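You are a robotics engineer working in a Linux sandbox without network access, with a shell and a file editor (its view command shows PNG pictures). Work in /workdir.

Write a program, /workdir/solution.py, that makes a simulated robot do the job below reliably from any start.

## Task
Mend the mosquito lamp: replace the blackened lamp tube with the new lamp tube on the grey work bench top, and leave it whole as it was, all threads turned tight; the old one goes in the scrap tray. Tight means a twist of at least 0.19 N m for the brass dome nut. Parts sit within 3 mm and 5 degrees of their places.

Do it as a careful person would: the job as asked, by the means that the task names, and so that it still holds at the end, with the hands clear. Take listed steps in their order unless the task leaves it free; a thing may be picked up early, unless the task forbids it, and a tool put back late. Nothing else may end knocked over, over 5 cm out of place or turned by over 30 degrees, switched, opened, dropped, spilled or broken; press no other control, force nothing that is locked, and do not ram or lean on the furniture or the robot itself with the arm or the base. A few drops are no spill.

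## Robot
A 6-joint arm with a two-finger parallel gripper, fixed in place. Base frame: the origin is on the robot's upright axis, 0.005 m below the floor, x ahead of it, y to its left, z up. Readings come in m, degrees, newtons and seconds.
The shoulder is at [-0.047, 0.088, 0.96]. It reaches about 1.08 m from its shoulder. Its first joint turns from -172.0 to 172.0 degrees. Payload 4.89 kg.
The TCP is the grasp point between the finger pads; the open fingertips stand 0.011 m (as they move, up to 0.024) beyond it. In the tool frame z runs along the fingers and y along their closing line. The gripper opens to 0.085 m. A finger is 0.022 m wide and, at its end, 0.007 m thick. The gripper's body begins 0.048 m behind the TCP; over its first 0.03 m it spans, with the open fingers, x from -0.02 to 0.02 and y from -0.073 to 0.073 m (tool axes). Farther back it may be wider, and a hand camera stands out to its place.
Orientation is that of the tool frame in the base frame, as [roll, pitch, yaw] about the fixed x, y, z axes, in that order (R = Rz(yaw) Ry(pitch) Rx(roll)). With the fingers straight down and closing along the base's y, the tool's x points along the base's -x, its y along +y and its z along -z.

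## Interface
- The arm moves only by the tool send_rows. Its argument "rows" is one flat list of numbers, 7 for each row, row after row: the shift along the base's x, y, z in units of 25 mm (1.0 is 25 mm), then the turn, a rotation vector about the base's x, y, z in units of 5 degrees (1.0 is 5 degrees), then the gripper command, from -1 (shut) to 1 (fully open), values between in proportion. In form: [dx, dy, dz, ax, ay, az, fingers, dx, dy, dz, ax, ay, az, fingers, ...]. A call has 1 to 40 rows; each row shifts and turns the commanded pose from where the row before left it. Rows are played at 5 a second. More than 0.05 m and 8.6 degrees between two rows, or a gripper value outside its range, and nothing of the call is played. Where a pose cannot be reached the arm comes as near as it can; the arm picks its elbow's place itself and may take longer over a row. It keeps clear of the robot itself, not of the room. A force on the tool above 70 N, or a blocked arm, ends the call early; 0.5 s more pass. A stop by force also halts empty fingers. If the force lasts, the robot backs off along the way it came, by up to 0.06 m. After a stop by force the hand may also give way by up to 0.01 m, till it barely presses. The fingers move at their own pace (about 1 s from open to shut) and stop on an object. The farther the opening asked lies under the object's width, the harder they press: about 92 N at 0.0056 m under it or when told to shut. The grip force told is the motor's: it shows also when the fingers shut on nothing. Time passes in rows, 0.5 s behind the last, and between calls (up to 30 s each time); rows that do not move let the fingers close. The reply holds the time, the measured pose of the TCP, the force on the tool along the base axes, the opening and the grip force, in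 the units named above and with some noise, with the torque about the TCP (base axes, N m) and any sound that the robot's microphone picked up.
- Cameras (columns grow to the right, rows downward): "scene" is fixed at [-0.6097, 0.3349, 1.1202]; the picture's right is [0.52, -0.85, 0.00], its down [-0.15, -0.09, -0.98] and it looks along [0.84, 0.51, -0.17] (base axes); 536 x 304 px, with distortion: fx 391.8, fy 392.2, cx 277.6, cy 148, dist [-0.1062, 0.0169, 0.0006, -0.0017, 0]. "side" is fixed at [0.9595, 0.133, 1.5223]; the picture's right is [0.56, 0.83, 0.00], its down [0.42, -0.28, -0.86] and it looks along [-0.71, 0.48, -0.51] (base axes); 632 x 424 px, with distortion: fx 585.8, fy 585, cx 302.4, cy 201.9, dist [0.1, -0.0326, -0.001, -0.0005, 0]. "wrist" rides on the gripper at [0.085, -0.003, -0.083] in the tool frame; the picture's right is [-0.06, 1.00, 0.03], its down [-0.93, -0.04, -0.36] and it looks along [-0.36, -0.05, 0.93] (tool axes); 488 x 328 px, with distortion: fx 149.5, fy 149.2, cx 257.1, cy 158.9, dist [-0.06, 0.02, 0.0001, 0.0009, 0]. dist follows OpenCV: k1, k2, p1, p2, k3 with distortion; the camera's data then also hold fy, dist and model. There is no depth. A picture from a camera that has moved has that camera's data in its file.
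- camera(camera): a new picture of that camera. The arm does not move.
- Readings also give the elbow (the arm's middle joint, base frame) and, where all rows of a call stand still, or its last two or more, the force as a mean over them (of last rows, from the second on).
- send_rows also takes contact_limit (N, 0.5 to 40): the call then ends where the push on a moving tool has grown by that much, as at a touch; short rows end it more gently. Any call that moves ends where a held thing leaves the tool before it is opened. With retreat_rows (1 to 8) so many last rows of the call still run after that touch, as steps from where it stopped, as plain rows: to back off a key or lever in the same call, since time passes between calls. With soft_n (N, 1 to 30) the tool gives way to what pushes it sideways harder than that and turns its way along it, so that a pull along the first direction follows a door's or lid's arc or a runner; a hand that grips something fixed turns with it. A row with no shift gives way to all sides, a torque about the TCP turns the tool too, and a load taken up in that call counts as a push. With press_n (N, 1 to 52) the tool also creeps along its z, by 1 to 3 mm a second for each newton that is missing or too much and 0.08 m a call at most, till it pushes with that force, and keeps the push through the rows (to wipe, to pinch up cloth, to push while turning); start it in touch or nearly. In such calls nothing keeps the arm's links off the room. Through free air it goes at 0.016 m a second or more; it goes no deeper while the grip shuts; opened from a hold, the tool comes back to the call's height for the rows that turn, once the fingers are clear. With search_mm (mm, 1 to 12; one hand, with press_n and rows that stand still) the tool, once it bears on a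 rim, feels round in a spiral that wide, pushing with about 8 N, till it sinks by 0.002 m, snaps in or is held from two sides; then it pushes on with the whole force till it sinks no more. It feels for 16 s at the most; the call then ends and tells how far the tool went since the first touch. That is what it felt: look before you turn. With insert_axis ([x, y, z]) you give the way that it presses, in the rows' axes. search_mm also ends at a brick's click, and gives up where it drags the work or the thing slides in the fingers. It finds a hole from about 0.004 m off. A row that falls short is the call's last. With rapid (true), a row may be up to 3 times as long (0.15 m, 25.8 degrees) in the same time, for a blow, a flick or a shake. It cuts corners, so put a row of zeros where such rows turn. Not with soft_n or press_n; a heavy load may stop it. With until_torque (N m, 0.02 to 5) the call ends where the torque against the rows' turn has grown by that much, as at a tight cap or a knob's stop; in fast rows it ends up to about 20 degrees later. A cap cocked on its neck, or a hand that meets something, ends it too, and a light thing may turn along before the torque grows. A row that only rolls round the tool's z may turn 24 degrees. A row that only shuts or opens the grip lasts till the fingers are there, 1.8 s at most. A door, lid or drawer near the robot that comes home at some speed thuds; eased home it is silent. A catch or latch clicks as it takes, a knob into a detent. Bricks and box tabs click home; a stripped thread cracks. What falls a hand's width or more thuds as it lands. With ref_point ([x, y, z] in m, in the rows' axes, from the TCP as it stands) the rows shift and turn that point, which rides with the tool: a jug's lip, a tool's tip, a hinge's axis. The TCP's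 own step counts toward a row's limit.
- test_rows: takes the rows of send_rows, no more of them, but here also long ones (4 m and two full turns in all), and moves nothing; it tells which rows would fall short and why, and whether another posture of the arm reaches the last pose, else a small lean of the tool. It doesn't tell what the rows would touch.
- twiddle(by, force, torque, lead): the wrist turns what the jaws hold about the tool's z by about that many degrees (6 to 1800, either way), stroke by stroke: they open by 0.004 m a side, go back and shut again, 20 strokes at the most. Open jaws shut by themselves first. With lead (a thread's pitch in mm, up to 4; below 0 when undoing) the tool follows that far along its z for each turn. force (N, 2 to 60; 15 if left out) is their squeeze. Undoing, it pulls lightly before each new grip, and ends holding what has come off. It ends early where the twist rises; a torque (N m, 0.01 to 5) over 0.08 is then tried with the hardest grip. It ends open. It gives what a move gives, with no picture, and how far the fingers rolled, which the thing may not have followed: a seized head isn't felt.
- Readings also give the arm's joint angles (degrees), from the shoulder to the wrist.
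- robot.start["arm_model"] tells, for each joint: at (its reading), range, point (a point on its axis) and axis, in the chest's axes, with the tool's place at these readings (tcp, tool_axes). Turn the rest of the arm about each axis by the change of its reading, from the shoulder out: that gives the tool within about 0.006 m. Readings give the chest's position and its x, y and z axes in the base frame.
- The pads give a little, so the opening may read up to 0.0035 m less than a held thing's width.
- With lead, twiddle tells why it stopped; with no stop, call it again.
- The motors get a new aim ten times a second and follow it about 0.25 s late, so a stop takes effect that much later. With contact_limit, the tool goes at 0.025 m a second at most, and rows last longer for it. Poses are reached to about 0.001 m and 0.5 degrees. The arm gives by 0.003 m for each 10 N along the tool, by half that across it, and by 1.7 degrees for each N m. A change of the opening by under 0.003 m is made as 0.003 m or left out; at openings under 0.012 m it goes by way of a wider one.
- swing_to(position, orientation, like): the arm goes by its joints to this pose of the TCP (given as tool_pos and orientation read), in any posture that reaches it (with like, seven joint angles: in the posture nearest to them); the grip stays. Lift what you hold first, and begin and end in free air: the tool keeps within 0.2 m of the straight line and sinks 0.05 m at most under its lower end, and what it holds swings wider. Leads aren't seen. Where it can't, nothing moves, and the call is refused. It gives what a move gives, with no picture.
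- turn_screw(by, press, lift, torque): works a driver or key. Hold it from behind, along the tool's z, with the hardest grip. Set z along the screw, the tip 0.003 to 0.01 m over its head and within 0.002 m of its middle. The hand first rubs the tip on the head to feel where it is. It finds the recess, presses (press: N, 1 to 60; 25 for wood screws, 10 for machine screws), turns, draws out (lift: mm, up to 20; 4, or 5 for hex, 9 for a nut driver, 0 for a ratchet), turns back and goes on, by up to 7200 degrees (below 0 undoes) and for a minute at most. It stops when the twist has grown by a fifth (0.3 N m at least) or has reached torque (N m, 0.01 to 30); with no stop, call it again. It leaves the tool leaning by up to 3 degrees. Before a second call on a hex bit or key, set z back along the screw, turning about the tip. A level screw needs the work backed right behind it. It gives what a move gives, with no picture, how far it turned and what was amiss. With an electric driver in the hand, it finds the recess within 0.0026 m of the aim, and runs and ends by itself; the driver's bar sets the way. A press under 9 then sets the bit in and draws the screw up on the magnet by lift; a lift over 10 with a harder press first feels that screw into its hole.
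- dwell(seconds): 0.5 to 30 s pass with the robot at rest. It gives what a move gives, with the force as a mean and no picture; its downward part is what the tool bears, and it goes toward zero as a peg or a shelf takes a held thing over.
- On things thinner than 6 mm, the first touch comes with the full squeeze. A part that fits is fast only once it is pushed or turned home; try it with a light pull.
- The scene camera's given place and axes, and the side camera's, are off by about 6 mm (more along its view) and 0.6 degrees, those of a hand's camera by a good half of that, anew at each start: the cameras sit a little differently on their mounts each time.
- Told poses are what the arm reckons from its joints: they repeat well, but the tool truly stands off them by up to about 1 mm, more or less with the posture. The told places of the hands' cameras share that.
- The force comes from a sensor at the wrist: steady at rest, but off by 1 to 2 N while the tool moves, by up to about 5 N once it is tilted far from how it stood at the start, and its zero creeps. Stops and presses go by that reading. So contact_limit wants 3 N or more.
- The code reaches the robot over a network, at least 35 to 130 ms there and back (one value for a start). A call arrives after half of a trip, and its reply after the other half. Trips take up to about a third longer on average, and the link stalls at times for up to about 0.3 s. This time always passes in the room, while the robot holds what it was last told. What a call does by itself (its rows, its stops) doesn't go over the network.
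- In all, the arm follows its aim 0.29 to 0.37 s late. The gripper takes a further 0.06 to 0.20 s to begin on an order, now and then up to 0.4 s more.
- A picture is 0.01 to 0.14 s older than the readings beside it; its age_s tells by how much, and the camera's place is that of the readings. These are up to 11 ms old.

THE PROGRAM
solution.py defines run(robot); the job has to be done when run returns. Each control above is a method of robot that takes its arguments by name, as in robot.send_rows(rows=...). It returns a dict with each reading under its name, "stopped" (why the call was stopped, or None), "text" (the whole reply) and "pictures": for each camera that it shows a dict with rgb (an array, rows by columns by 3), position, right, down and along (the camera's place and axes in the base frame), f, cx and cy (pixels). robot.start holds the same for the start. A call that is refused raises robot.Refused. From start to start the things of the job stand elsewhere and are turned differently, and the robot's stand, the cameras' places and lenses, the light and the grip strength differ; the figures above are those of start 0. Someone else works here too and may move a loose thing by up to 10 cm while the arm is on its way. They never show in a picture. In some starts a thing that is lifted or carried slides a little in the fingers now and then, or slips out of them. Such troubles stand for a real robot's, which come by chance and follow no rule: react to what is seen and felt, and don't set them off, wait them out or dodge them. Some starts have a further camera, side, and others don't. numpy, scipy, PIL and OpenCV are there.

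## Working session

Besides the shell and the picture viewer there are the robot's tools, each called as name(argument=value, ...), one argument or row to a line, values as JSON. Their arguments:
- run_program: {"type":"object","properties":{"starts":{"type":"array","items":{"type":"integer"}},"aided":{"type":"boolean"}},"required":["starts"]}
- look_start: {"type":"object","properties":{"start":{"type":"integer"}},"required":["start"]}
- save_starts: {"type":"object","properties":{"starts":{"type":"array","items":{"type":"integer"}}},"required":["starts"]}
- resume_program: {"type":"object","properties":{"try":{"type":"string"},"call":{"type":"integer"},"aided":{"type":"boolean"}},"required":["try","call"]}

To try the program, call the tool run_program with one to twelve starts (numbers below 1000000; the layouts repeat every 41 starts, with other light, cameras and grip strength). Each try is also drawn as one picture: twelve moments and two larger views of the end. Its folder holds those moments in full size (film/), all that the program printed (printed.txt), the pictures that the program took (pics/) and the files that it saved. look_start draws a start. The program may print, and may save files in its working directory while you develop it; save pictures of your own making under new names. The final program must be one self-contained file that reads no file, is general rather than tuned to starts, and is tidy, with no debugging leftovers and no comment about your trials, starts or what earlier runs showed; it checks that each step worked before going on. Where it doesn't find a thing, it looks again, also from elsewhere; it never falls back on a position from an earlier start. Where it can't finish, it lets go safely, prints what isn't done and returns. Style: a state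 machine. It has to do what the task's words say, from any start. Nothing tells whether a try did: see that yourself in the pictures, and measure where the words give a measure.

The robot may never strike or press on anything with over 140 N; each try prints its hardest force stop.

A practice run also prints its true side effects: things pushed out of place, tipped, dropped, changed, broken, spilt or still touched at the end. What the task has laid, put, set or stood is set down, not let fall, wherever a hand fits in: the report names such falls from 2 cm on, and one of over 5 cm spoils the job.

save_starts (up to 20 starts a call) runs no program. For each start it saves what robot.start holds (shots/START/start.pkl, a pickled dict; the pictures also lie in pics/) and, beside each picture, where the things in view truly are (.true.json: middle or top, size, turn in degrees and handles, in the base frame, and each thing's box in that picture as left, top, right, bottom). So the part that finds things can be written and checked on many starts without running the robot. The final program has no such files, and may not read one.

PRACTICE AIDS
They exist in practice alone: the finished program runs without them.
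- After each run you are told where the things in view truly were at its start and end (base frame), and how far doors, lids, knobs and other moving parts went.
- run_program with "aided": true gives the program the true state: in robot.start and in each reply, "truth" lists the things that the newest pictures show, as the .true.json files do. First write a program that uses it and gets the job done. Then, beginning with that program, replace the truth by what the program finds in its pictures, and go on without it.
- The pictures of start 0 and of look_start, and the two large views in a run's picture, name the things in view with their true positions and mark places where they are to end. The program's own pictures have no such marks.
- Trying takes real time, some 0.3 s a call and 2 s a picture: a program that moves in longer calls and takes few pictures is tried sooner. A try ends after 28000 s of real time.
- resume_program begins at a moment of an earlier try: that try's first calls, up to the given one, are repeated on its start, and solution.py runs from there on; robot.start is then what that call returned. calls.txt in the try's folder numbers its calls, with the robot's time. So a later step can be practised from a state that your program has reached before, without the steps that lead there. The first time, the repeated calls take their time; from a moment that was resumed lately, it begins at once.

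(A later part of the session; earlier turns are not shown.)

```bash
cd /workdir && cat src/e_view.py src/f_fit.py src/g_search.py
```

```text
# ---------------------------------------------------------------- pictures

def sample(image, pixels):
    """Values of an image at pixel positions of any shape."""
    spots = np.asarray(pixels, np.float32).reshape(-1, 2)
    padded = np.resize(spots, (len(spots) // 1024 + 1, 1024, 2))
    values = cv2.remap(image, padded, None, cv2.INTER_LINEAR, borderMode=cv2.BORDER_REPLICATE)
    return values.reshape((-1,) + image.shape[2:])[:len(spots)].reshape(pixels.shape[:-1] + image.shape[2:])


def ramp(values, low, high):
    return np.clip((values - low) / (high - low), 0, 1).astype(np.float32)


def blur(image, sigma):
    return cv2.GaussianBlur(image, (0, 0), sigma)


@dataclass
class Calibration:
    """What is learnt about the hand camera: how it sits off its told place, and how it shows grey."""
    mount: np.ndarray = field(default_factory=lambda: np.zeros(6))
    grey: np.ndarray = field(default_factory=lambda: np.ones(3))


class View:
    """A picture of the hand camera."""

    def __init__(self, picture, tool, gap, calibration):
        self.rgb = picture["rgb"].astype(np.float32)
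        axes = np.column_stack([picture["right"], picture["down"], picture["along"]])
        self.told = Pose(np.array(picture["position"]), Rotation.from_matrix(axes).as_matrix())
        self.focal = np.array([picture["f"], picture.get("fy", picture["f"])])
        self.centre = np.array([picture["cx"], picture["cy"]])
        self.distortion = picture.get("dist", np.zeros(5))
        self.calibration = calibration
        self.hand = Thing("hand", gripper(round(gap, 3)), pose=tool)
        self.clear = self._clear_of_hand()
        self.overexposed = ramp(self.rgb.min(axis=2), 236, 246)
        self.bleached = ramp(self.rgb.max(axis=2), 236, 246)

    @property
    def camera(self):
        mount = self.calibration.mount
        return self.told @ Pose(mount[:3], turn(mount[3:]))

    def pixels(self, points):
        local = self.camera.inverse().apply(points)
        x, y = np.moveaxis(local[..., :2] / np.maximum(local[..., 2:], 1e-3), -1, 0)
        k1, k2, p1, p2, k3 = self.distortion
        r2 = np.minimum(x * x + y * y, 3.5)
        gain = 1 + r2 * (k1 + r2 * (k2 + r2 * k3)) + 2 * np.clip(p1 * y + p2 * x, -0.02, 0.02)
        return np.stack([x * gain + p2 * r2, y * gain + p1 * r2], axis=-1) * self.focal + self.centre

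    def _clear_of_hand(self):
        clear = np.zeros(self.rgb.shape[:2], np.float32)
        clear[1:-1, 1:-1] = 1
        for solid in self.hand.solids:
            outline = cv2.convexHull(self.pixels(self.hand.to_world(solid.corners)).round().astype(np.int32))
            cv2.fillConvexPoly(clear, outline, 0)
        return cv2.erode(clear, np.ones((7, 7)))

    def shows(self, pixels):
        return sample(self.clear, pixels) > 0.99

    def balanced(self, sigma):
        """The smoothed picture without the bench's tint, which fades toward white by itself."""
        rgb = blur(self.rgb, sigma)
        return rgb / self.calibration.grey.astype(np.float32) ** ramp(rgb.min(axis=2, keepdims=True), 252, 224)

    def tints(self, sigma):
        """Redness and blueness against the bench's grey, and the brightness."""
        rgb = self.balanced(sigma) + 12
        return np.log(rgb[..., 0] / rgb[..., 1]), np.log(rgb[..., 2] / rgb[..., 1]), rgb.mean(axis=2)

    def roughness(self):
        shade = np.log(self.rgb.mean(axis=2) + 40)
        return blur(np.abs(blur(shade, 0.9) - blur(shade, 1.8)), 1.0)

    def colour(self, name):
        """How much each pixel looks like a colour, from 0 to 1."""
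        red, blue, bright = self.tints(0.8)
        hue, depth = np.degrees(np.arctan2(blue, red)), np.hypot(red, blue)
        if name.endswith("violet"):
            unclipped = ramp(self.rgb[..., 1], 252, 240)
            like = ramp(blue, 0.035, 0.08) * ramp(depth, 0.4, 0.28) * ramp(red, -0.1, -0.04) * unclipped
        elif name.endswith("green"):
            like = ramp(abs(wrap(hue + 135)), 35, 22) * ramp(depth, 0.035, 0.09)
        elif name == "brass":
            like = ramp(abs(wrap(hue + 65)), 40, 25) * ramp(depth, 0.08, 0.18) * ramp(depth, 1.1, 0.8)
            like = np.maximum(like, self.bleached * cv2.morphologyEx(like, cv2.MORPH_CLOSE, np.ones((13, 13))))
        else:
            like = ramp(abs(wrap(hue + 15)), 35, 25) * ramp(red, 0.22, 0.45)
        return np.maximum(like, ramp(bright, 65, 40)) if name.startswith("black") else like

    def bare(self):
        """How surely each pixel shows the bare bench top; an overexposed one may show any pale thing."""
        red, blue, bright = self.tints(1.2)
        clipped = blur(self.rgb, 1.2).max(axis=2) > 245
        off = np.hypot(red, 0.6 * (blue + 0.02 * ramp(bright, 180, 80)))
        plain = (off < 0.04 + 0.04 * clipped) & (self.roughness() < 0.008) & (bright > 30) & (self.clear > 0)
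        labels, count = ndimage.label(ndimage.binary_opening(plain, iterations=2))
        areas = np.bincount(labels.ravel())
        greys = np.bincount(labels[off < 0.018], minlength=count + 1)
        keep = (areas > 150) & (greys > 0.3 * areas) & (np.arange(count + 1) > 0)
        return ndimage.binary_dilation(keep[labels], iterations=2) * (1 - 0.48 * self.overexposed)


def bench_grey(views, spots):
    """The commonest colour of the smooth, bright places among some spots at about bench height."""
    found = []
    for view in views:
        pixels = view.pixels(spots)
        rgb = sample(blur(view.rgb, 1.5), pixels)
        smooth = view.shows(pixels) & (sample(view.roughness(), pixels) < 0.005)
        found.append(rgb[smooth & (rgb.min(axis=1) > 90) & (rgb.max(axis=1) < 248)])
    shades = np.vstack(found + [np.ones((1, 3))])
    shades = shades[::len(shades) // 1500 + 1]
    shades /= shades.mean(axis=1, keepdims=True)
    alike = np.linalg.norm(shades[:, None] - shades, axis=2) < 0.012
    return shades[alike[np.argmax(alike.sum(axis=1))]].mean(axis=0)


# ---------------------------------------------------------------- fitting outlines to pictures

def hidden(points, view, things):
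    """Which of the points a view can't show because of the things."""
    eye = view.camera.p
    points = points + 0.003 * unit(eye - points)
    return np.any([np.zeros(len(points), bool)] + [thing.hides(eye, points, 0.001) for thing in things], axis=0)


class Edges:
    """A thing's edges that a view should show, each matched to the picture's nearest clear edge."""

    def __init__(self, thing, view, others, search):
        eye = view.camera.p
        points, steps, weight = map(np.concatenate, zip(*(solid.edges(thing.to_own(eye)) for solid in thing.solids)))
        world = thing.to_world(points)
        pixels = view.pixels(world)
        keep = view.shows(pixels) & ~thing.hides(eye, world, -0.0002) & ~hidden(world, view, others)
        self.view, self.points, pixels = view, points[keep], pixels[keep]
        along = view.pixels(thing.to_world(self.points + steps[keep])) - pixels
        self.length = weight[keep] * np.minimum(np.linalg.norm(along, axis=1), 6)
        along = unit(along)
        self.normal = along[:, ::-1] * (1, -1)

        offsets = np.arange(-search - 1.5, search + 1.6, 0.5)
        line = pixels[:, None] + offsets[:, None] * self.normal[:, None]
        profile = np.mean([sample(view.rgb, line + k * along[:, None]) for k in (-1, 0, 1)], axis=0)
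        slope = (profile[:, 2:] - profile[:, :-2]) / (profile.mean(axis=1, keepdims=True) + 60)
        shade = slope.mean(axis=2, keepdims=True)
        strength = np.sqrt(shade[..., 0] ** 2 + 3 * np.sum((slope - shade) ** 2, axis=2))
        strength = ndimage.convolve1d(strength, [0.25, 0.5, 0.25], axis=1, mode="nearest")
        before, here, after = strength[:, :-2], strength[:, 1:-1], strength[:, 2:]
        shift = offsets[2:-2] + 0.25 * (after - before) / np.maximum(2 * here - before - after, 1e-6)
        clarity = (here > before) * (here >= after) * here ** 2 / (here ** 2 + 0.04 ** 2)
        best = np.arange(len(pixels)), np.argmax(clarity * here ** 0.3 * np.exp(-(shift / search) ** 2), axis=1)
        self.shift, self.clarity = np.clip(shift[best], -search, search), clarity[best]
        self.target = np.sum(pixels * self.normal, axis=1) + self.shift

    def misses(self, thing):
        return self.target - np.sum(self.view.pixels(thing.to_world(self.points)) * self.normal, axis=1)


def agreement(thing, views, others=()):
    """The share of a thing's edges that the pictures bear out."""
    found = [Edges(thing, view, others, 2.0) for view in views]
    borne = sum(np.sum(e.length * e.clarity * np.exp(-(e.shift / 1.2) ** 2)) for e in found)
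    return float(borne / (20 + sum(e.length.sum() for e in found)))


def likeness(thing, views, others=()):
    """The share of a thing's face in the pictures that has its colour; what glare has bleached counts in part."""
    inner = thing.to_world(np.vstack([0.25 * solid.middle + 0.75 * solid.points for solid in thing.solids]))
    values = []
    for view in views:
        pixels = view.pixels(inner)
        shown = view.shows(pixels) & ~hidden(inner, view, others)
        values += list(sample(np.maximum(view.colour(thing.colour), 0.25 * view.bleached), pixels)[shown])
    return float(np.sum(values) / (len(values) + 5))


def leeway(shift=0.01, lift=0.0, tilt=0.0, yaw=20.0, size=0.0, stretch=0.0):
    """How far each of a thing's nine figures may be off before a fit."""
    return np.array([shift, shift, lift, tilt, tilt, yaw, size, stretch, stretch])


def fit(thing, views, doubt, others=(), searches=(6, 4, 3, 2, 2), frame=None, calibrate=False):
    """A copy of the thing, moved along and about a frame's axes onto its edges in the pictures.

    With calibrate, the camera's mount is corrected at the same time."""
    calibration, frame = views[0].calibration, frame or upright(thing.middle, 0)
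    doubt = np.concatenate([doubt, np.repeat([0.004, 0.5], 3) * calibrate])
    state = np.concatenate([np.zeros(9), calibration.mount])
    free = np.flatnonzero(doubt)

    def place(values):
        calibration.mount = values[9:].copy()
        return replace(thing, pose=thing.pose.turned(frame.R @ values[3:6], frame.p).shifted(frame.R @ values[:3]),
                       size=thing.size * (1 + values[6] + np.array([values[7], values[8], 0.0])))

    def misses(values, found):
        placed = place(values)
        return np.concatenate([edges.misses(placed) for edges in found])

    for search in searches:
        found = [Edges(place(state), view, others, search) for view in views]
        trust = np.concatenate([edges.length * edges.clarity for edges in found]) / search ** 2
        miss = misses(state, found)
        slopes = np.column_stack([(miss - misses(state + 0.01 * np.diag(doubt)[k], found)) / 0.01 for k in free])
        step = np.zeros(len(free))
        for softness in (1.0, 0.6, 0.4, 0.3):
            weight = trust / (1 + ((miss - slopes @ step) / (softness * search)) ** 2) ** 2
            step = np.linalg.solve(slopes.T * weight @ slopes + np.eye(len(free)),
                                   slopes.T * weight @ miss - state[free] / doubt[free])
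        state[free] += step * doubt[free]
    return place(state)


CREDIBLE = 0.42         # the credit that a sighting needs
PLAUSIBLE = 0.26        # the credit that will do where the thing is expected
CLEARLY = 0.08          # by how much another place has to beat the expected one


def glare(thing, views):
    """How far a thing fades into an overexposed bench in the pictures, from 0 to 1. Only pale things do."""
    if thing.solids not in (TUBE, NUT):
        return 0.0
    return float(np.mean([sample(cv2.blur(view.overexposed, (45, 45)), view.pixels(thing.middle)) for view in views]))


def credit(thing, views, others=()):
    """How well the pictures bear a thing out by its edges and its colour, allowing for what glare hides."""
    faded = glare(thing, views)
    edges = agreement(thing, views, others) * (1 + faded)
    return edges * min(1.0, 0.5 + 2 * likeness(thing, views, others) + faded / 2)


def best_fit(starts, views, doubt, others=(), searches=(6, 4, 3, 2, 2)):
    """The most credible fit from several starts and from places beside it, with its credit."""
    score, found = 0.0, None
    for _ in range(4):
        fits = [fit(start, views, doubt, others, searches) for start in starts]
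        scores = [credit(fitted, views, others) for fitted in fits]
        if max(scores, default=0) < score + 0.01:
            break
        score, found = max(scores), fits[np.argmax(scores)]
        hop = 0.2 * span(np.ptp(found.corners, axis=0)) / np.sqrt(2)
        start = starts[np.argmax(scores)]
        starts = [start.at(found.pose.shifted(hop * heading(found.pose.yaw + angle)).at_height(start.pose.p[2]))
                  for angle in (0, 90, 180, 270)]
    return score, found


# ---------------------------------------------------------------- searching the bench

def lattice(centre, radius, height, step):
    """A block of points that stands on a spot, as an array of shape (nx, ny, nz, 3)."""
    across = np.arange(-round(radius / step), round(radius / step) + 1) * step
    return centre + np.stack(np.meshgrid(across, across, np.arange(0, height + step / 2, step), indexing="ij"), axis=-1)


def peaks(scores, apart):
    """The cells where a map of scores is highest within its neighbourhood, the best first."""
    cells = np.argwhere((scores == ndimage.maximum_filter(scores, apart)) & (scores > 0.05))
    return sorted(map(tuple, cells), key=lambda cell: -scores[cell])


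def guesses(thing, views, centre, radius, others):
    """The thing at its likeliest places near a spot on the bench, judged by its colour in all views."""
    corners = thing.at(upright(0 * UP, 0)).corners
    extent, height = np.hypot(*corners.T[:2]).max() + 0.02, corners[:, 2].max()
    step = 0.008 if extent > 0.075 else 0.004
    points = lattice(centre, radius + extent, height, step)
    votes, voters = np.zeros(points.shape[:3], np.float32), np.full(points.shape[:3], 0.5, np.float32)
    for view in views:
        pixels = view.pixels(points)
        shown = view.shows(pixels)
        votes += shown * sample(view.colour(thing.colour), pixels)
        voters += shown
    votes = (votes / voters) ** 2
    for other in others:
        likely = votes > 0.05
        votes[likely] *= other.distance(points[likely]) > 0.004

    offsets = lattice(np.zeros(3), extent, height, step)
    rim, width = len(offsets) // 2, len(points) - len(offsets) + 1

    def mean_vote(chosen):
        cells = np.random.default_rng(0).permutation(np.argwhere(chosen.reshape(offsets.shape[:3])))[:150]
        return sum(votes[i:i + width, j:j + width, k] for i, j, k in cells) / len(cells)

    yaws, scores = range(0, 180, 15), []
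    for yaw in yaws:
        distance = thing.at(upright(0 * UP, yaw)).distance(offsets.reshape(-1, 3))
        scores.append(mean_vote(distance < step / 4) - mean_vote((distance > 0.007) & (distance < 0.018)))
    way = np.argmax(scores, axis=0)
    return [thing.at(upright(points[i + rim, j + rim, 0], yaws[way[i, j]]))
            for i, j in peaks(np.max(scores, axis=0), 7)[:40]]


def lamp_poses(views, centre, radius, count=3):
    """The likeliest poses of the whole lamp: a light nut amid a green roof over a dark body, in every view."""
    spots, patch = (lattice(middle, half, 0, 0.005)[:, :, 0] for middle, half in ((centre, radius), (0 * UP, 0.07)))

    def share(plan, yaw, x, half):
        inside = np.all(abs(patch @ turn(yaw * UP) - (x, 0, 0))[..., :2] < half, axis=2)
        return np.maximum(cv2.filter2D(plan, -1, inside / inside.sum()), 0)

    yaws, scores = range(0, 180, 15), 0
    for view in views:
        dark = view.colour("black or green")
        body, roof, nut = (sample(0.6 + (image - 0.6) * view.clear, view.pixels(spots + z * UP))
                           for image, z in ((dark, BASE_TOP), (view.colour("green"), ROOF_SEAT + PLATE[1]),
                                            (1 - dark, NUT_SEAT + NUT_HEIGHT / 2)))
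        shares = [[share(body, yaw, 0, (0.055, 0.035)), share(nut, yaw, 0, 0.008),
                   share(roof, yaw, 0.036, (0.012, 0.018)), share(roof, yaw, -0.036, (0.012, 0.018))] for yaw in yaws]
        scores = scores + np.log((np.array(shares) + 0.2) / 0.8).sum(axis=1)
    return [upright(spots[cell], yaws[np.argmax(scores[:, cell[0], cell[1]])])
            for cell in peaks(np.exp(scores.max(axis=0)), 9)[:count]]


def convex_cover(mask):
    cover = np.zeros(mask.shape, np.uint8)
    cv2.fillConvexPoly(cover, cv2.convexHull(np.argwhere(mask)[:, ::-1].astype(np.int32)), 1)
    return cover > 0


class Bench:
    """A map of the bench: where its top is bare, and how high the clutter on it may reach."""

    STEP = 0.008

    def __init__(self, views, centre, known):
        points = lattice(centre, 0.52, 0.264, self.STEP)
        self.spots = points[:, :, 0]
        masks = [view.bare() for view in views]
        votes = sum(sample(mask, view.pixels(self.spots)) for view, mask in zip(views, masks))
        voters = sum(self._shown(view, known) for view in views)
        labels, _ = ndimage.label(ndimage.binary_opening((votes > 1.5) & (votes > 0.45 * voters), np.ones((3, 3))))
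        self.bare = np.isin(labels, labels[self.distance(centre) < 0.14]) & (labels > 0)
        if not self.bare.any():
            raise Trouble("the bench top is not to be seen")
        self.top = convex_cover(self.bare)

        free = sum(self._seen_through(points, view, mask) for view, mask in zip(views, masks))
        behind = self._near_bare(self.spots - 0.25 * unit(flat(centre))) > 0.5
        suspect = ndimage.binary_erosion(convex_cover(self.bare | behind), iterations=3)
        suspect &= ~ndimage.binary_dilation(self.covered(known), iterations=2)
        taken = np.logical_and.accumulate(free < 0.7, axis=2) & suspect[..., None]
        self.views, self.cluttered = views, taken[..., 0].astype(np.float32)
        beyond_shadows = self.depth(~self.covered(known)) > 0.06
        taken &= ndimage.binary_propagation(taken[..., 0] & beyond_shadows, mask=taken[..., 0])[..., None]
        self.clutter = points[taken & ~ndimage.binary_erosion(taken)]

    def _cells(self, points):
        return (points - self.spots[0, 0])[..., 1::-1] / self.STEP

    def _shown(self, view, things):
        unseen = hidden(self.spots.reshape(-1, 3), view, things).reshape(self.spots.shape[:2])
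        return view.shows(view.pixels(self.spots)) & ~unseen

    def _near_bare(self, points):
        return sample(np.pad(ndimage.binary_dilation(self.bare), 1).astype(np.float32), self._cells(points) + 1)

    def _seen_through(self, points, view, mask):
        """Which of the points a view has looked through at the bare top."""
        eye = view.camera.p
        ends = eye + (points - eye) * (eye[2] - self.spots[0, 0, 2]) / np.maximum(eye[2] - points[..., 2:], 0.001)
        return sample(mask, view.pixels(points)) * self._near_bare(ends)

    def distance(self, point):
        return np.linalg.norm((self.spots - point)[..., :2], axis=2)

    def depth(self, mask):
        """How far each spot lies within an area."""
        return (ndimage.distance_transform_edt(np.pad(mask, 1))[1:-1, 1:-1] - 0.5).astype(np.float32) * self.STEP

    def covered(self, things):
        cover = np.zeros(self.spots.shape[:2], np.uint8)
        for thing in things:
            cv2.fillConvexPoly(cover, cv2.convexHull(self._cells(thing.corners).round().astype(np.int32)), 1)
        return cover > 0

    def margins(self, thing, others):
        """For each yaw, how much bare top there would be all round a thing that stood on each spot."""
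        half = np.ptp(thing.at(upright(0 * UP, 0)).corners, axis=0) / 2 + self.STEP / 3
        room, patch = self.depth(self.bare & ~self.covered(others)), lattice(0 * UP, 0.08, 0, self.STEP)[:, :, 0]
        return {yaw: cv2.erode(room, np.all(abs(patch @ turn(yaw * UP)) < half, axis=2).astype(np.uint8))
                for yaw in range(0, 180, 15)}

    def is_clutter(self, sighting):
        """Whether a sighting is of a piece of clutter that has the same colour."""
        return sample(self.cluttered, self._cells(sighting.middle)) > 0.2 and likeness(sighting, self.views) > 0.15

    def rule_out(self, thing):
        self.bare &= ~self.covered([thing])

    def looks_taken(self, thing, view, hiding):
        """Whether a new view shows something coloured in a thing's place."""
        place = self.covered([thing]) & ndimage.binary_erosion(self._shown(view, hiding), iterations=2)
        colours = sample(view.balanced(1.2), view.pixels(self.spots))[place]
        return np.sum(np.ptp(colours, axis=1) > 20) > 3


def sootiness(view, base, socket):
    """By how much (as a logarithm) the glass of the tube in a socket is darker low down than in its middle."""
    def brightness(low, high):
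        spots = [socket + (0, y, z) for y in either(0.0065) for z in np.linspace(low, high, 6)]
        return np.log(np.median(sample(view.rgb, view.pixels(base.to_world(spots)))) + 15)
    return brightness(0.052, 0.066) - brightness(0.026, 0.038)
```

```bash
cd /workdir && cat src/h_scene.py; cat mk.sh x.sh xhead.py; cat dev3.py; ls runs | tail -15
```

```text
# ---------------------------------------------------------------- keeping track of the things

BENCH_HEIGHT = 0.74     # where the search for the bench top begins
HEADROOM = 0.195        # over the bench top, clear of the whole lamp
OVERVIEW = 0.32         # over the bench top, clear of the leaflet


class Scene:
    """Where the things are, and the looking that keeps this up to date."""

    def __init__(self, arm):
        self.arm = arm
        self.calibration = Calibration()
        self.base = Thing("lamp base", BASE, "green")
        self.cage = Thing("cage", CAGE, "black or green")
        self.roof = Thing("roof", ROOF, "green")
        self.nut = Thing("dome nut", NUT, "brass")
        self.new_tube = Thing("new tube", TUBE, "violet")
        self.old_tube = Thing("blackened tube", TUBE, "black or violet")
        self.sound_tube = Thing("sound tube", TUBE, "violet")
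        self.tray = Thing("scrap tray", TRAY, "red")
        self.parts = [self.base, self.cage, self.roof, self.nut, self.new_tube, self.old_tube, self.sound_tube]
        self.seats = {self.base: 0 * UP, self.cage: BASE_TOP * UP, self.roof: ROOF_SEAT * UP, self.nut: NUT_SEAT * UP}
        self.mounted = set(self.seats)
        self.level = BENCH_HEIGHT
        self.bench = None
        self.bumps = []

    @property
    def scale(self):
        return self.base.size[0]

    @property
    def lamp(self):
        """The base and all that is mounted on it, as one thing."""
        solids = [Solid(solid.corners + self.seats[part])
                  for part in self.parts if part in self.mounted for solid in part.solids]
        return replace(self.base, name="lamp", solids=solids)

    def seat(self, part, yaw=0.0):
        return upright(self.base.to_world(self.seats[part]), self.base.pose.yaw + yaw)

    def place_lamp(self, pose, size=None):
        self.base.pose = pose
        for part in self.parts:
            part.size = part.size if size is None else size
        for part in self.mounted:
            part.pose = self.seat(part)

    def others(self, *but):
        return [thing for thing in self.parts + [self.tray] if thing.pose is not None and thing not in but]

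    def under(self, position):
        return flat(position) + self.level * UP

    def look(self):
        picture = self.arm.robot.camera(camera="wrist")["pictures"]["wrist"]
        return View(picture, self.arm.pose, self.arm.gap, self.calibration)

    def look_from(self, spot, height, turned=0.0, back=0.0):
        """A view with the empty hand over a spot, or some way back from it toward the camera's side."""
        arm = self.arm
        yaw = arm.facing_out(spot) + turned
        pose = arm.reach.pulled_in(downward(self.under(spot) + height * UP + back * heading(yaw), yaw))
        top = max(pose.p[2], arm.aim.p[2])
        arm.opening = arm.FULL_GAP
        if arm.move(arm.aim.at_height(top), pose.at_height(top), pose, rest=2):
            raise Trouble("the arm was stopped on its way to a look")
        return self.look()

    def close_views(self, spot, turns, back=0.0):
        turns = sorted(turns, reverse=self.arm.reach.posture(self.arm.pose)[1] < 0)
        return [self.look_from(spot, HEADROOM + 0.012, turned, back) for turned in turns]

    def wide_views(self, spot, spread):
        out = unit(flat(spot - self.arm.reach.shoulder))
        steps = ((-0.6, 0), (-0.5, 1), (0.6, 1), (0.7, 0), (0.6, -1), (-0.5, -1))
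        return [self.look_from(spot + spread * (ahead * out + aside * np.cross(UP, out)), OVERVIEW)
                for ahead, aside in steps]

    def subject(self, thing):
        """A thing as it is looked for, and the things that may hide it; the base is sought with all that is on it."""
        return (self.lamp, self.others(*self.mounted)) if thing is self.base else (thing, self.others(thing))

    def likeliest_lamp(self, views, spot):
        lamp = replace(self.lamp, size=np.ones(3))
        starts = [lamp.at(pose @ upright(0 * UP, yaw))
                  for pose in lamp_poses(views, spot, 0.6) for yaw in range(0, 180, 30)]
        return best_fit(starts, views, leeway(lift=0.015, size=0.03), searches=(10, 8, 6, 4, 3, 2))[1]

    def recognise(self, thing, views, spot, radius, enough=CREDIBLE):
        """The thing as the views show it within a radius of a spot, or None."""
        shape, others = self.subject(thing)
        starts = guesses(shape, views, self.under(spot), radius, others)
        starts = [start for start in starts if not self.clashes(start, others)][:3] + [shape]
        yaws = (0, 45, 90, 135) if thing.solids is TUBE else (0,) if thing is self.nut else (-25, 0, 25)
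        starts = [start.at(start.pose.turned(yaw * UP, start.middle)) for start in starts for yaw in yaws]
        if thing in self.seats and span(thing.pose.p - self.seat(thing).p) < 0.04:
            starts.append(shape.at(self.seat(thing)))
        doubt = leeway(stretch=0.08 * (thing is self.tray), yaw=20.0 * (thing is not self.nut))
        score, found = best_fit(starts, views, doubt, others)
        stayed = fit(shape, views, doubt / 3, others, searches=(3, 2, 2))
        if self.bench and credit(stayed, views, others) > max(PLAUSIBLE, score - CLEARLY):
            return stayed
        return found if score > enough and not self.clashes(found, others) else None

    def clashes(self, thing, others):
        """Whether a thing would stand on the bench where something else does."""
        foot = thing.pose.p + 0.005 * UP
        if foot[2] > self.level + 0.012:
            return False
        return any(other.distance([foot])[0] < 0 for other in others) or self.bench and self.bench.is_clutter(thing)

    def adopt(self, thing, found):
        """Takes over a sighting. The things look the same when turned half round, so the nearer way round is kept."""
        pose = found.pose
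        if thing.pose is not None and pose.R[:, 0] @ thing.pose.R[:, 0] < 0:
            pose = pose @ upright(0 * UP, 180)
        if thing is self.base:
            unmoved = span(pose.p - thing.pose.p) < 0.002
            self.place_lamp(Pose(thing.pose.p, pose.R) if unmoved else pose)
            return
        thing.pose, thing.size = pose, found.size
        self.mounted.discard(thing)
        if thing in self.seats and np.linalg.norm(pose.p - self.seat(thing).p) < 0.004:
            self.mounted.add(thing)

    def open_sides(self, thing):
        """Two turns of the wrist at which the other things hide a thing least."""
        shape, others = self.subject(thing)

        def unseen(turned):
            eye = self.under(shape.middle) + 0.085 * heading(self.arm.facing_out(shape.middle) + turned) + 0.29 * UP
            return sum(other.hides(eye, shape.corners, 0.005).mean() for other in others)
        return min(((middle - 50, middle + 50) for middle in (0, -45, 45, -90, 90)),
                   key=lambda turns: round(sum(map(unseen, turns)), 1))

    def locate(self, thing):
        """Looks at a thing from close by, and gives those views.

        If it has gone, searches ever more widely, and at last follows up a faint sighting."""
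        spot, spreads = thing.middle, [0.1, 0.22]
        for _ in range(5):
            views = self.close_views(spot, self.open_sides(thing))
            if glare(thing, views) > 0.25:
                views += self.close_views(spot, (-120, 0, 120))
            found = self.recognise(thing, views, spot, 0.13)
            if found and span(found.middle - spot) < 0.03:
                self.adopt(thing, found)
                return views
            while not found and spreads:
                spread = spreads.pop(0)
                found = self.recognise(thing, self.wide_views(spot, spread), spot, 1.8 * spread)
            found = found or self.bench and self.recognise(thing, views, spot, 0.13, PLAUSIBLE)
            if not found:
                break
            self.adopt(thing, found)
            spot = thing.middle
        raise Trouble(f"the {thing.name} is not to be found")

    def confirm(self, thing, view, within=0.005):
        """Checks in a view that a thing is where it is believed to be, and gives its pose as seen there."""
        shape, others = self.subject(thing)
        doubt = leeway(shift=0.005, yaw=10.0 * (thing is not self.nut))
        found = fit(shape, [view], doubt / 3, others, searches=(3, 2, 2))
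        score, rival = best_fit([found], [view], doubt, others)
        if score > credit(found, [view], others) + CLEARLY:
            found = rival
        if span(found.middle - shape.middle) > within or credit(found, [view], others) < PLAUSIBLE:
            raise Trouble(f"the {shape.name} is not where it was")
        return found.pose

    def track_lamp(self, view):
        """Checks that the lamp has stayed. One view tells its yaw well, but its place less well than is known."""
        self.place_lamp(Pose(self.base.pose.p, self.confirm(self.base, view, within=0.007).R))

    def tray_cover(self):
        """Looks at the tray, and gives the share of its floor that something covers."""
        views = self.locate(self.tray)
        floor = self.tray.to_world(lattice(0.01 * UP, 0.05, 0, 0.002) * (1, 0.6, 1))
        redness = [sample(view.tints(0.8)[0], view.pixels(floor)) for view in views]
        return np.mean([red < 0.35 * np.median(red) for red in redness])

    def comfort(self, pose, opening, *but):
        """A mark for a hand pose, 0 at best: room on the way down to it counts most, then a wrist in mid range.

        It also counts against a pose if the hand has met something there in much the same posture."""
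        hand = Thing("hand", swept_hand(round(opening, 3), tuple(pose.R[2].round(2))), pose=pose)
        mark = -0.00005 * abs(self.arm.reach.posture(pose)[1]) - (hand.corners[:, 2].min() < self.level)
        outlines = np.vstack([thing.outline for thing in self.others(*but)])
        for points, weight in ((outlines, 1.0), (self.bench.clutter, 0.6)):
            room = hand.distance(points[np.linalg.norm((points - pose.p)[:, :2], axis=1) < 0.22]).min(initial=1)
            mark -= weight * np.interp(room, (-0.05, 0, 0.009, 0.03), (0.14, 0.06, 0.015, 0))
        return mark - 0.04 * sum(span(bump.p - pose.p) < 0.02 and np.linalg.norm(turn_vector(bump.R.T @ pose.R)) < 18
                                 for bump in self.bumps)

    def free_places(self, thing, others):
        """Marked poses for standing a thing on the bench, the best first.

        A good one has room all round, is near the lamp, and is away from the edge, the tray and the new tube."""
        bench, reach = self.bench, self.arm.reach
        spare = reach.radius(self.level + 0.14) - bench.distance(reach.shoulder)
        crowding = sum(weight * np.maximum(room + np.ptp(thing.corners[:, 2]) - bench.distance(other.pose.p), 0)
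                       for other, room, weight in ((self.tray, 0.08, 0.2), (self.new_tube, 0.015, 0.3)))
        appeal = (0.2 * np.minimum(bench.depth(bench.top), 0.11) + 0.3 * np.minimum(spare, 0.04)
                  - 0.06 * bench.distance(self.base.pose.p) - crowding)
        places = []
        for yaw, margin in bench.margins(thing, others).items():
            marks = (appeal + np.minimum(margin, 0.03) + 0.2) * (margin > 0.004) * (spare > 0)
            places += [(marks[cell], upright(bench.spots[cell], yaw)) for cell in peaks(marks, 7)[:3]]
        return sorted(places, key=lambda place: -place[0])

    def prospects(self, newcomer, *but):
        """A mark for the room that a newcomer on the bench leaves for the big parts that are still to come off."""
        total, others = 0.0, self.others(*but) + [newcomer]
        for part in (self.roof, self.cage):
            if part in self.mounted and self.new_tube not in self.mounted:
                for mark, pose in self.free_places(part, others)[:1]:
                    total, others = total + mark, others + [part.at(pose)]
        return total
#!/bin/sh
cd /workdir; if [ "$1" = final ]; then cat src/*.py > solution.py; else cat src/*.py dev2.py > solution.py; fi; python -c "import solution" && wc -l solution.py
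#!/bin/sh
cd /workdir; python - <<P
import pickle,glob
S=pickle.load(open('shots/0/start.pkl','rb'))
m=pickle.dumps({k:S[k] for k in ('arm_model','chest position')})
open('solution.py','w').write(''.join(open(f).read() for f in sorted(glob.glob('src/*.py')))+open('xhead.py').read().replace('MODELBYTES',repr(m))+open('$1').read())
P
python -c "import solution"

# ===== experiment head
import pickle, traceback
class _R:
    def __init__(s,r,st): s.r=r; s.start=st; s.Refused=r.Refused
    def __getattr__(s,n): return getattr(s.r,n)
_MODEL=pickle.loads(MODELBYTES)
_N={'lamp base':'mosquito lamp base','cage':'lamp cage','roof':'lamp roof','dome nut':'brass dome nut','new tube':'lamp tube','blackened tube':'blackened lamp tube','scrap tray':'scrap tray'}
def truth(robot): return [t for t in robot.camera(camera='wrist')['truth']]
def tr(T,name): return [t for t in T if t['name']==_N[name] and 'centre' in t][0]
def setup(robot):
    J=Repair(_R(robot,dict(robot.start,**_MODEL)))
    T=truth(robot); b=tr(T,'lamp base'); S=J.scene
    S.level=b['foot_top_z'][0]; sc=(b['foot_top_z'][1]-S.level)/ROD_TOP
    S.place_lamp(upright([*b['centre'][:2],S.level],b['yaw']),np.ones(3)*sc)
    return J

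# ===== fault injection (practice only)
_G['inj']=Counter()
def _once(key,n=1):
    _G['inj'][key]+=1
    if _G['inj'][key]==n: raise Trouble('INJECTED '+key)
_wrap(Hand,'study',lambda r,s:_once(_G['state']+' '+s.held.name,{'fit_cage':2,'fit_roof':3}.get(_G['state'],1)) if _G['state']!='recover' else None)
_wrap(Wrench,'feel_axis',lambda r,s:_once(_G['state']+' axis',2 if _G['state']=='tighten_nut' else 8))
_wrap(Hand,'close_on',lambda r,s,th,w:_once('close '+th.name) if th.name in('cage','blackened tube') else None)
047_start315
047_start316
047_start317
048_start328
048_start329
048_start330
048_start331
048_start332
048_start333
048_start334
048_start335
048_start336
048_start337
048_start338
048_start339
```

```bash
cd /workdir && ls runs/048_start334 runs/048_start334/film | head -40; ls runs/048_start334/pics | sed -n 100,112p; cat ov.py; cat dev2.py
```

```text
runs/048_start334:
calls.txt
dev.txt
film
film.png
log.pkl
pics
printed.txt
solution.py

runs/048_start334/film:
00_0s.png
01_33s.png
02_80s.png
03_129s.png
04_164s.png
05_213s.png
06_272s.png
07_345s.png
08_431s.png
09_606s.png
10_753s.png
11_865s.png
267_wrist.png
271_wrist.json
271_wrist.png
273_wrist.json
273_wrist.png
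275_wrist.json
275_wrist.png
279_wrist.json
279_wrist.png
293_wrist.json
293_wrist.png
295_wrist.json
295_wrist.png
# ov.py "RUN:idx,idx RUN:idx" [thing|-] [w h k] [nodraw]
from tl import *
ims=[];lab=[]
name=sys.argv[2] if len(sys.argv)>2 else '-'
w,h,k=map(float,sys.argv[3:6]) if len(sys.argv)>5 else (100,100,4)
for spec in sys.argv[1].split():
    run,idx=spec.split(':'); L=load(run)
    for i in eval('['+idx+']'):
        l=L[i]; v=view(l); B=beliefs(l)
        ims.append(draw(v,[] if len(sys.argv)>6 else list(B.values()),k,None if name=='-' else (B[name].middle,w,h),col=(0,255,255))); lab.append(run.split('start')[1]+':%d'%i)
mont(ims,max(1,min(len(ims),int(1650//ims[0].shape[1]))),'v/a.png',labels=lab)


# ================================================================ DEV LOGGING
import pickle, traceback, time as _time
_NAMES={'lamp base':'mosquito lamp base','lamp':'mosquito lamp base','cage':'lamp cage','roof':'lamp roof','dome nut':'brass dome nut','new tube':'lamp tube','blackened tube':'blackened lamp tube','scrap tray':'scrap tray'}
_G={'log':[],'txt':[],'truth':[],'job':None}
def _say(*a):
    _G['txt'].append('%6.1f #%d '%(_G['job'].arm.reading['t'],_G['job'].arm.robot.n)+' '.join(str(x) for x in a))
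def _f(v,k=1e3): return '['+' '.join('%.1f'%(x*k) for x in v)+']'
def _err(th):
    T=[t for t in _G['truth'] if t['name']==_NAMES.get(th.name) and 'centre' in t]
    if not T or th.pose is None: return ''
    m=_G['job'].scene.base.at(th.pose).middle if th.name=='lamp' else th.middle
    t=min(T,key=lambda t:np.linalg.norm(np.array(t['centre'])-m))
    return 'ERR%s yaw %.1f tilt %.1f/%s'%(_f(m-t['centre']),wrap(th.pose.yaw-t['yaw'],180) if th.name!='dome nut' else 0,th.pose.tilt,t['tilt'])
class _Robot:
    def __init__(s,r): s.r=r; s.start=r.start; s.Refused=r.Refused; s.n=0
    def camera(s,**k):
        r=s.r.camera(**k); s.n+=1; J=_G['job']; _G['truth']=r.get('truth',[])
        S=J.scene
        _G['log'].append(dict(r,**{x:J.arm.reading[x] for x in ('tool_pos','orientation','finger_gap','t')},tag=_G.get('state'),mount=S.calibration.mount.copy(),grey=S.calibration.grey.copy(),level=S.level,held=J.hand.held and J.hand.held.name,
            belief={t.name:(t.pose.p,t.pose.R,t.size,t in S.mounted) for t in S.others()}))
        return r
    def send_rows(s,**k):
        r=s.r.send_rows(**k); s.n+=1
        snd=[l for l in r['text'].split('\n') if 'sound' in l.lower() or 'heard' in l.lower()]
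        if r['stopped'] or snd or np.linalg.norm(r['contact_force'])>20: _say('      stop',(r['stopped'] or '')[:70],r['contact_force'],'z %.4f'%(r['tool_pos'][2]-_G['job'].scene.level),snd or '')
        return r
def _wrap(cls,name,after=None,before=None):
    f=getattr(cls,name) if cls else globals()[name]
    def g(*a,**k):
        if before: before(*a,**k)
        r=f(*a,**k)
        if after: after(r,*a,**k)
        return r
    g.__name__=name
    if cls: setattr(cls,name,g)
    else: globals()[name]=g
for _n,_v in list(vars(Repair).items()):
    if callable(_v) and _v.__code__.co_argcount==1 and _n not in ('run',):
        _wrap(Repair,_n,before=lambda s,_n=_n:(_G.update(state=_n),_say('STATE',_n)))
_G['cr']=[]
_wrap(None,'agreement',lambda r,th,v,o=():_G['cr'].append([r,None,th]))
_wrap(None,'likeness',lambda r,th,*a:_G['cr'] and _G['cr'][-1][2] is th and _G['cr'][-1].__setitem__(1,r))
def _crs(n=4):
    out=[]
    for a,l,t in sorted(_G['cr'],key=lambda c:-c[0]):
        if all(np.linalg.norm(t.middle-o[2].middle)>0.006 or abs(wrap(t.pose.yaw-o[2].pose.yaw,180))>15 for o in out): out.append((a,l,t))
    return ' '.join('%.2f/%.2f@%.0f'%(a,l or 0,1e3*np.linalg.norm(t.middle-out[0][2].middle)) for a,l,t in out[:n])
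_clr=lambda *a,**k:_G['cr'].clear()
_wrap(Scene,'recognise',lambda r,s,th,v,*a,**k:_say('  recognise',th.name,'pic',len(_G['log'])-1,len(v),_crs(),_err(r) if r else 'NONE'),_clr)
_conf=Scene.confirm
def _confirm(s,th,*a,**k):
    _G['cr'].clear(); r=None
    try:
        r=_conf(s,th,*a,**k); return r
    finally: _say('  confirm',th.name,'pic',len(_G['log'])-1,'%.2f'%_G['cr'][-1][0],_crs(2),*(('d',_f((r.p-th.pose.p)[:2]),'%.1f'%wrap(r.yaw-th.pose.yaw),_err(th.at(r))) if r else ('FAILED',_err(th))))
Scene.confirm=_confirm
def _b4(s,*a,**k): _G['cr'].clear(); _G['hold']=s.hold; _G['was']=replace(s.held)
_wrap(Hand,'study',lambda r,s,*a,**k:_say('  study',s.held.name,'pic',len(_G['log'])-1,' '.join('%.2f'%c[0] for c in _G['cr']),_err(_G['was']),'' if np.linalg.norm(s.hold.p-_G['hold'].p)<0.001 and np.linalg.norm(turn_vector(s.hold.R@_G['hold'].R.T))<3 else 'SLID %s %s -> %s'%(_f(s.hold.p-_G['hold'].p),_f(turn_vector(s.hold.R@_G['hold'].R.T),1),_err(s.held))),_b4)
_wrap(Hand,'close_on',lambda r,s,th,w,*a:th.name=='dome nut' and th in s.scene.mounted or _say('  close',th.name,'gap-w %.1f'%((s.arm.gap-w)*1e3),s.arm.squeeze,s.arm.force,'j6 %.0f'%s.arm.reach.posture(s.arm.pose)[1]))
_wrap(Hand,'touch',lambda r,s,*a:_say('    touch',r,s.held and ('bottom %.1f'%((s.held.pose.p[2]-s.scene.level)*1e3)+(' seat '+_f(s.scene.seat(s.held).inverse().apply(s.held.pose.p)) if s.held in s.scene.seats and span(s.held.pose.p-s.scene.base.pose.p)<0.04 else ''))))
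_wrap(Wrench,'feel_axis',lambda r,s:_G['ax'].append('%.1f'%(span(s.scene.base.pose.p-_G['b'])*1e3)),lambda s:_G.update(b=s.scene.base.pose.p,ax=_G.get('ax',[])))
for _n in ('undo','run_down','tighten'): _wrap(Wrench,_n,lambda r,s,*a,_n=_n:_say('  wrench',_n,r,'rise %.1f'%(s.rise*1e3),'axis',' '.join(_G.pop('ax',[])),s.arm.force,s.arm.squeeze,_err(s.scene.base)))
_wrap(Arm,'roll',lambda r,s,d,*a,**k:d==-2 and _G.setdefault('ax',[]).append('%.2f'%s.twist))
def _ny(*a):
    T={t['name']:t for t in _G['truth'] if 'centre' in t}
    if 'brass dome nut' in T and 'mosquito lamp base' in T: _say('  nutyaw %.0f'%wrap(T['brass dome nut']['yaw']-T['mosquito lamp base']['yaw']))
_wrap(Wrench,'approach',lambda r,s,t:_G['state']=='tighten_nut' and _ny())
_wrap(Repair,'inspect',lambda r,s:_ny())
_wrap(Arm,'press',lambda r,s,**k:(lambda J:_say('    search' if k else '    press',s.force,_f(J.scene.seat(J.hand.held).inverse().apply((s.pose@J.hand.hold).p))))(_G['job']))
_wrap(Scene,'tray_cover',lambda r,s:_say('  cover %.2f'%r))
_wrap(Wrench,'comes_off',lambda r,s:_say('    comes_off',r))
_wrap(None,'sootiness',lambda r,*a:_say('    soot %.2f'%r))
_wrap(Repair,'measure_lamp',lambda r,s:_say('  lamp',_err(s.scene.base),'scale %.3f'%s.scene.scale,_f(s.scene.calibration.mount[:3]),_f(s.scene.calibration.mount[3:],1)))
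_wrap(Repair,'find_lamp',lambda r,s:_say('  found',_crs(),_err(s.scene.base)),_clr)
_wrap(Hand,'take',before=lambda s,th,g:g and _say('  take',th.name,'mark %.0f'%(1e3*top_mark(g)),'pitch %.0f'%np.degrees(np.arcsin(best(g,'')[1].R[2,0]))))
_print=print
def print(*a):
    _say('PRINT',*a); _print(*a)
def run(robot):
    J=_G['job']=Repair(_Robot(robot))
    try:
        J.run()
        J.scene.look(); J.arm.robot.camera(camera='scene')
        _say('END',[(t['name'][-6:],t['centre'],t['yaw'],t['tilt']) for t in _G['truth'] if t['name'] in _NAMES.values() and 'centre' in t])
    except BaseException:
        _say(traceback.format_exc()); _print(traceback.format_exc()[-600:])
    finally:
        open('dev.txt','w').write('\n'.join(_G['txt'])+'\n'); pickle.dump(_G['log'],open('log.pkl','wb'))
```

```bash
cd /workdir && python ov.py "048_start334:48,49,67,68,71,72" cage 130 130 4 nodraw && cp v/a.png v/b.png
```

```text
(no output)
```

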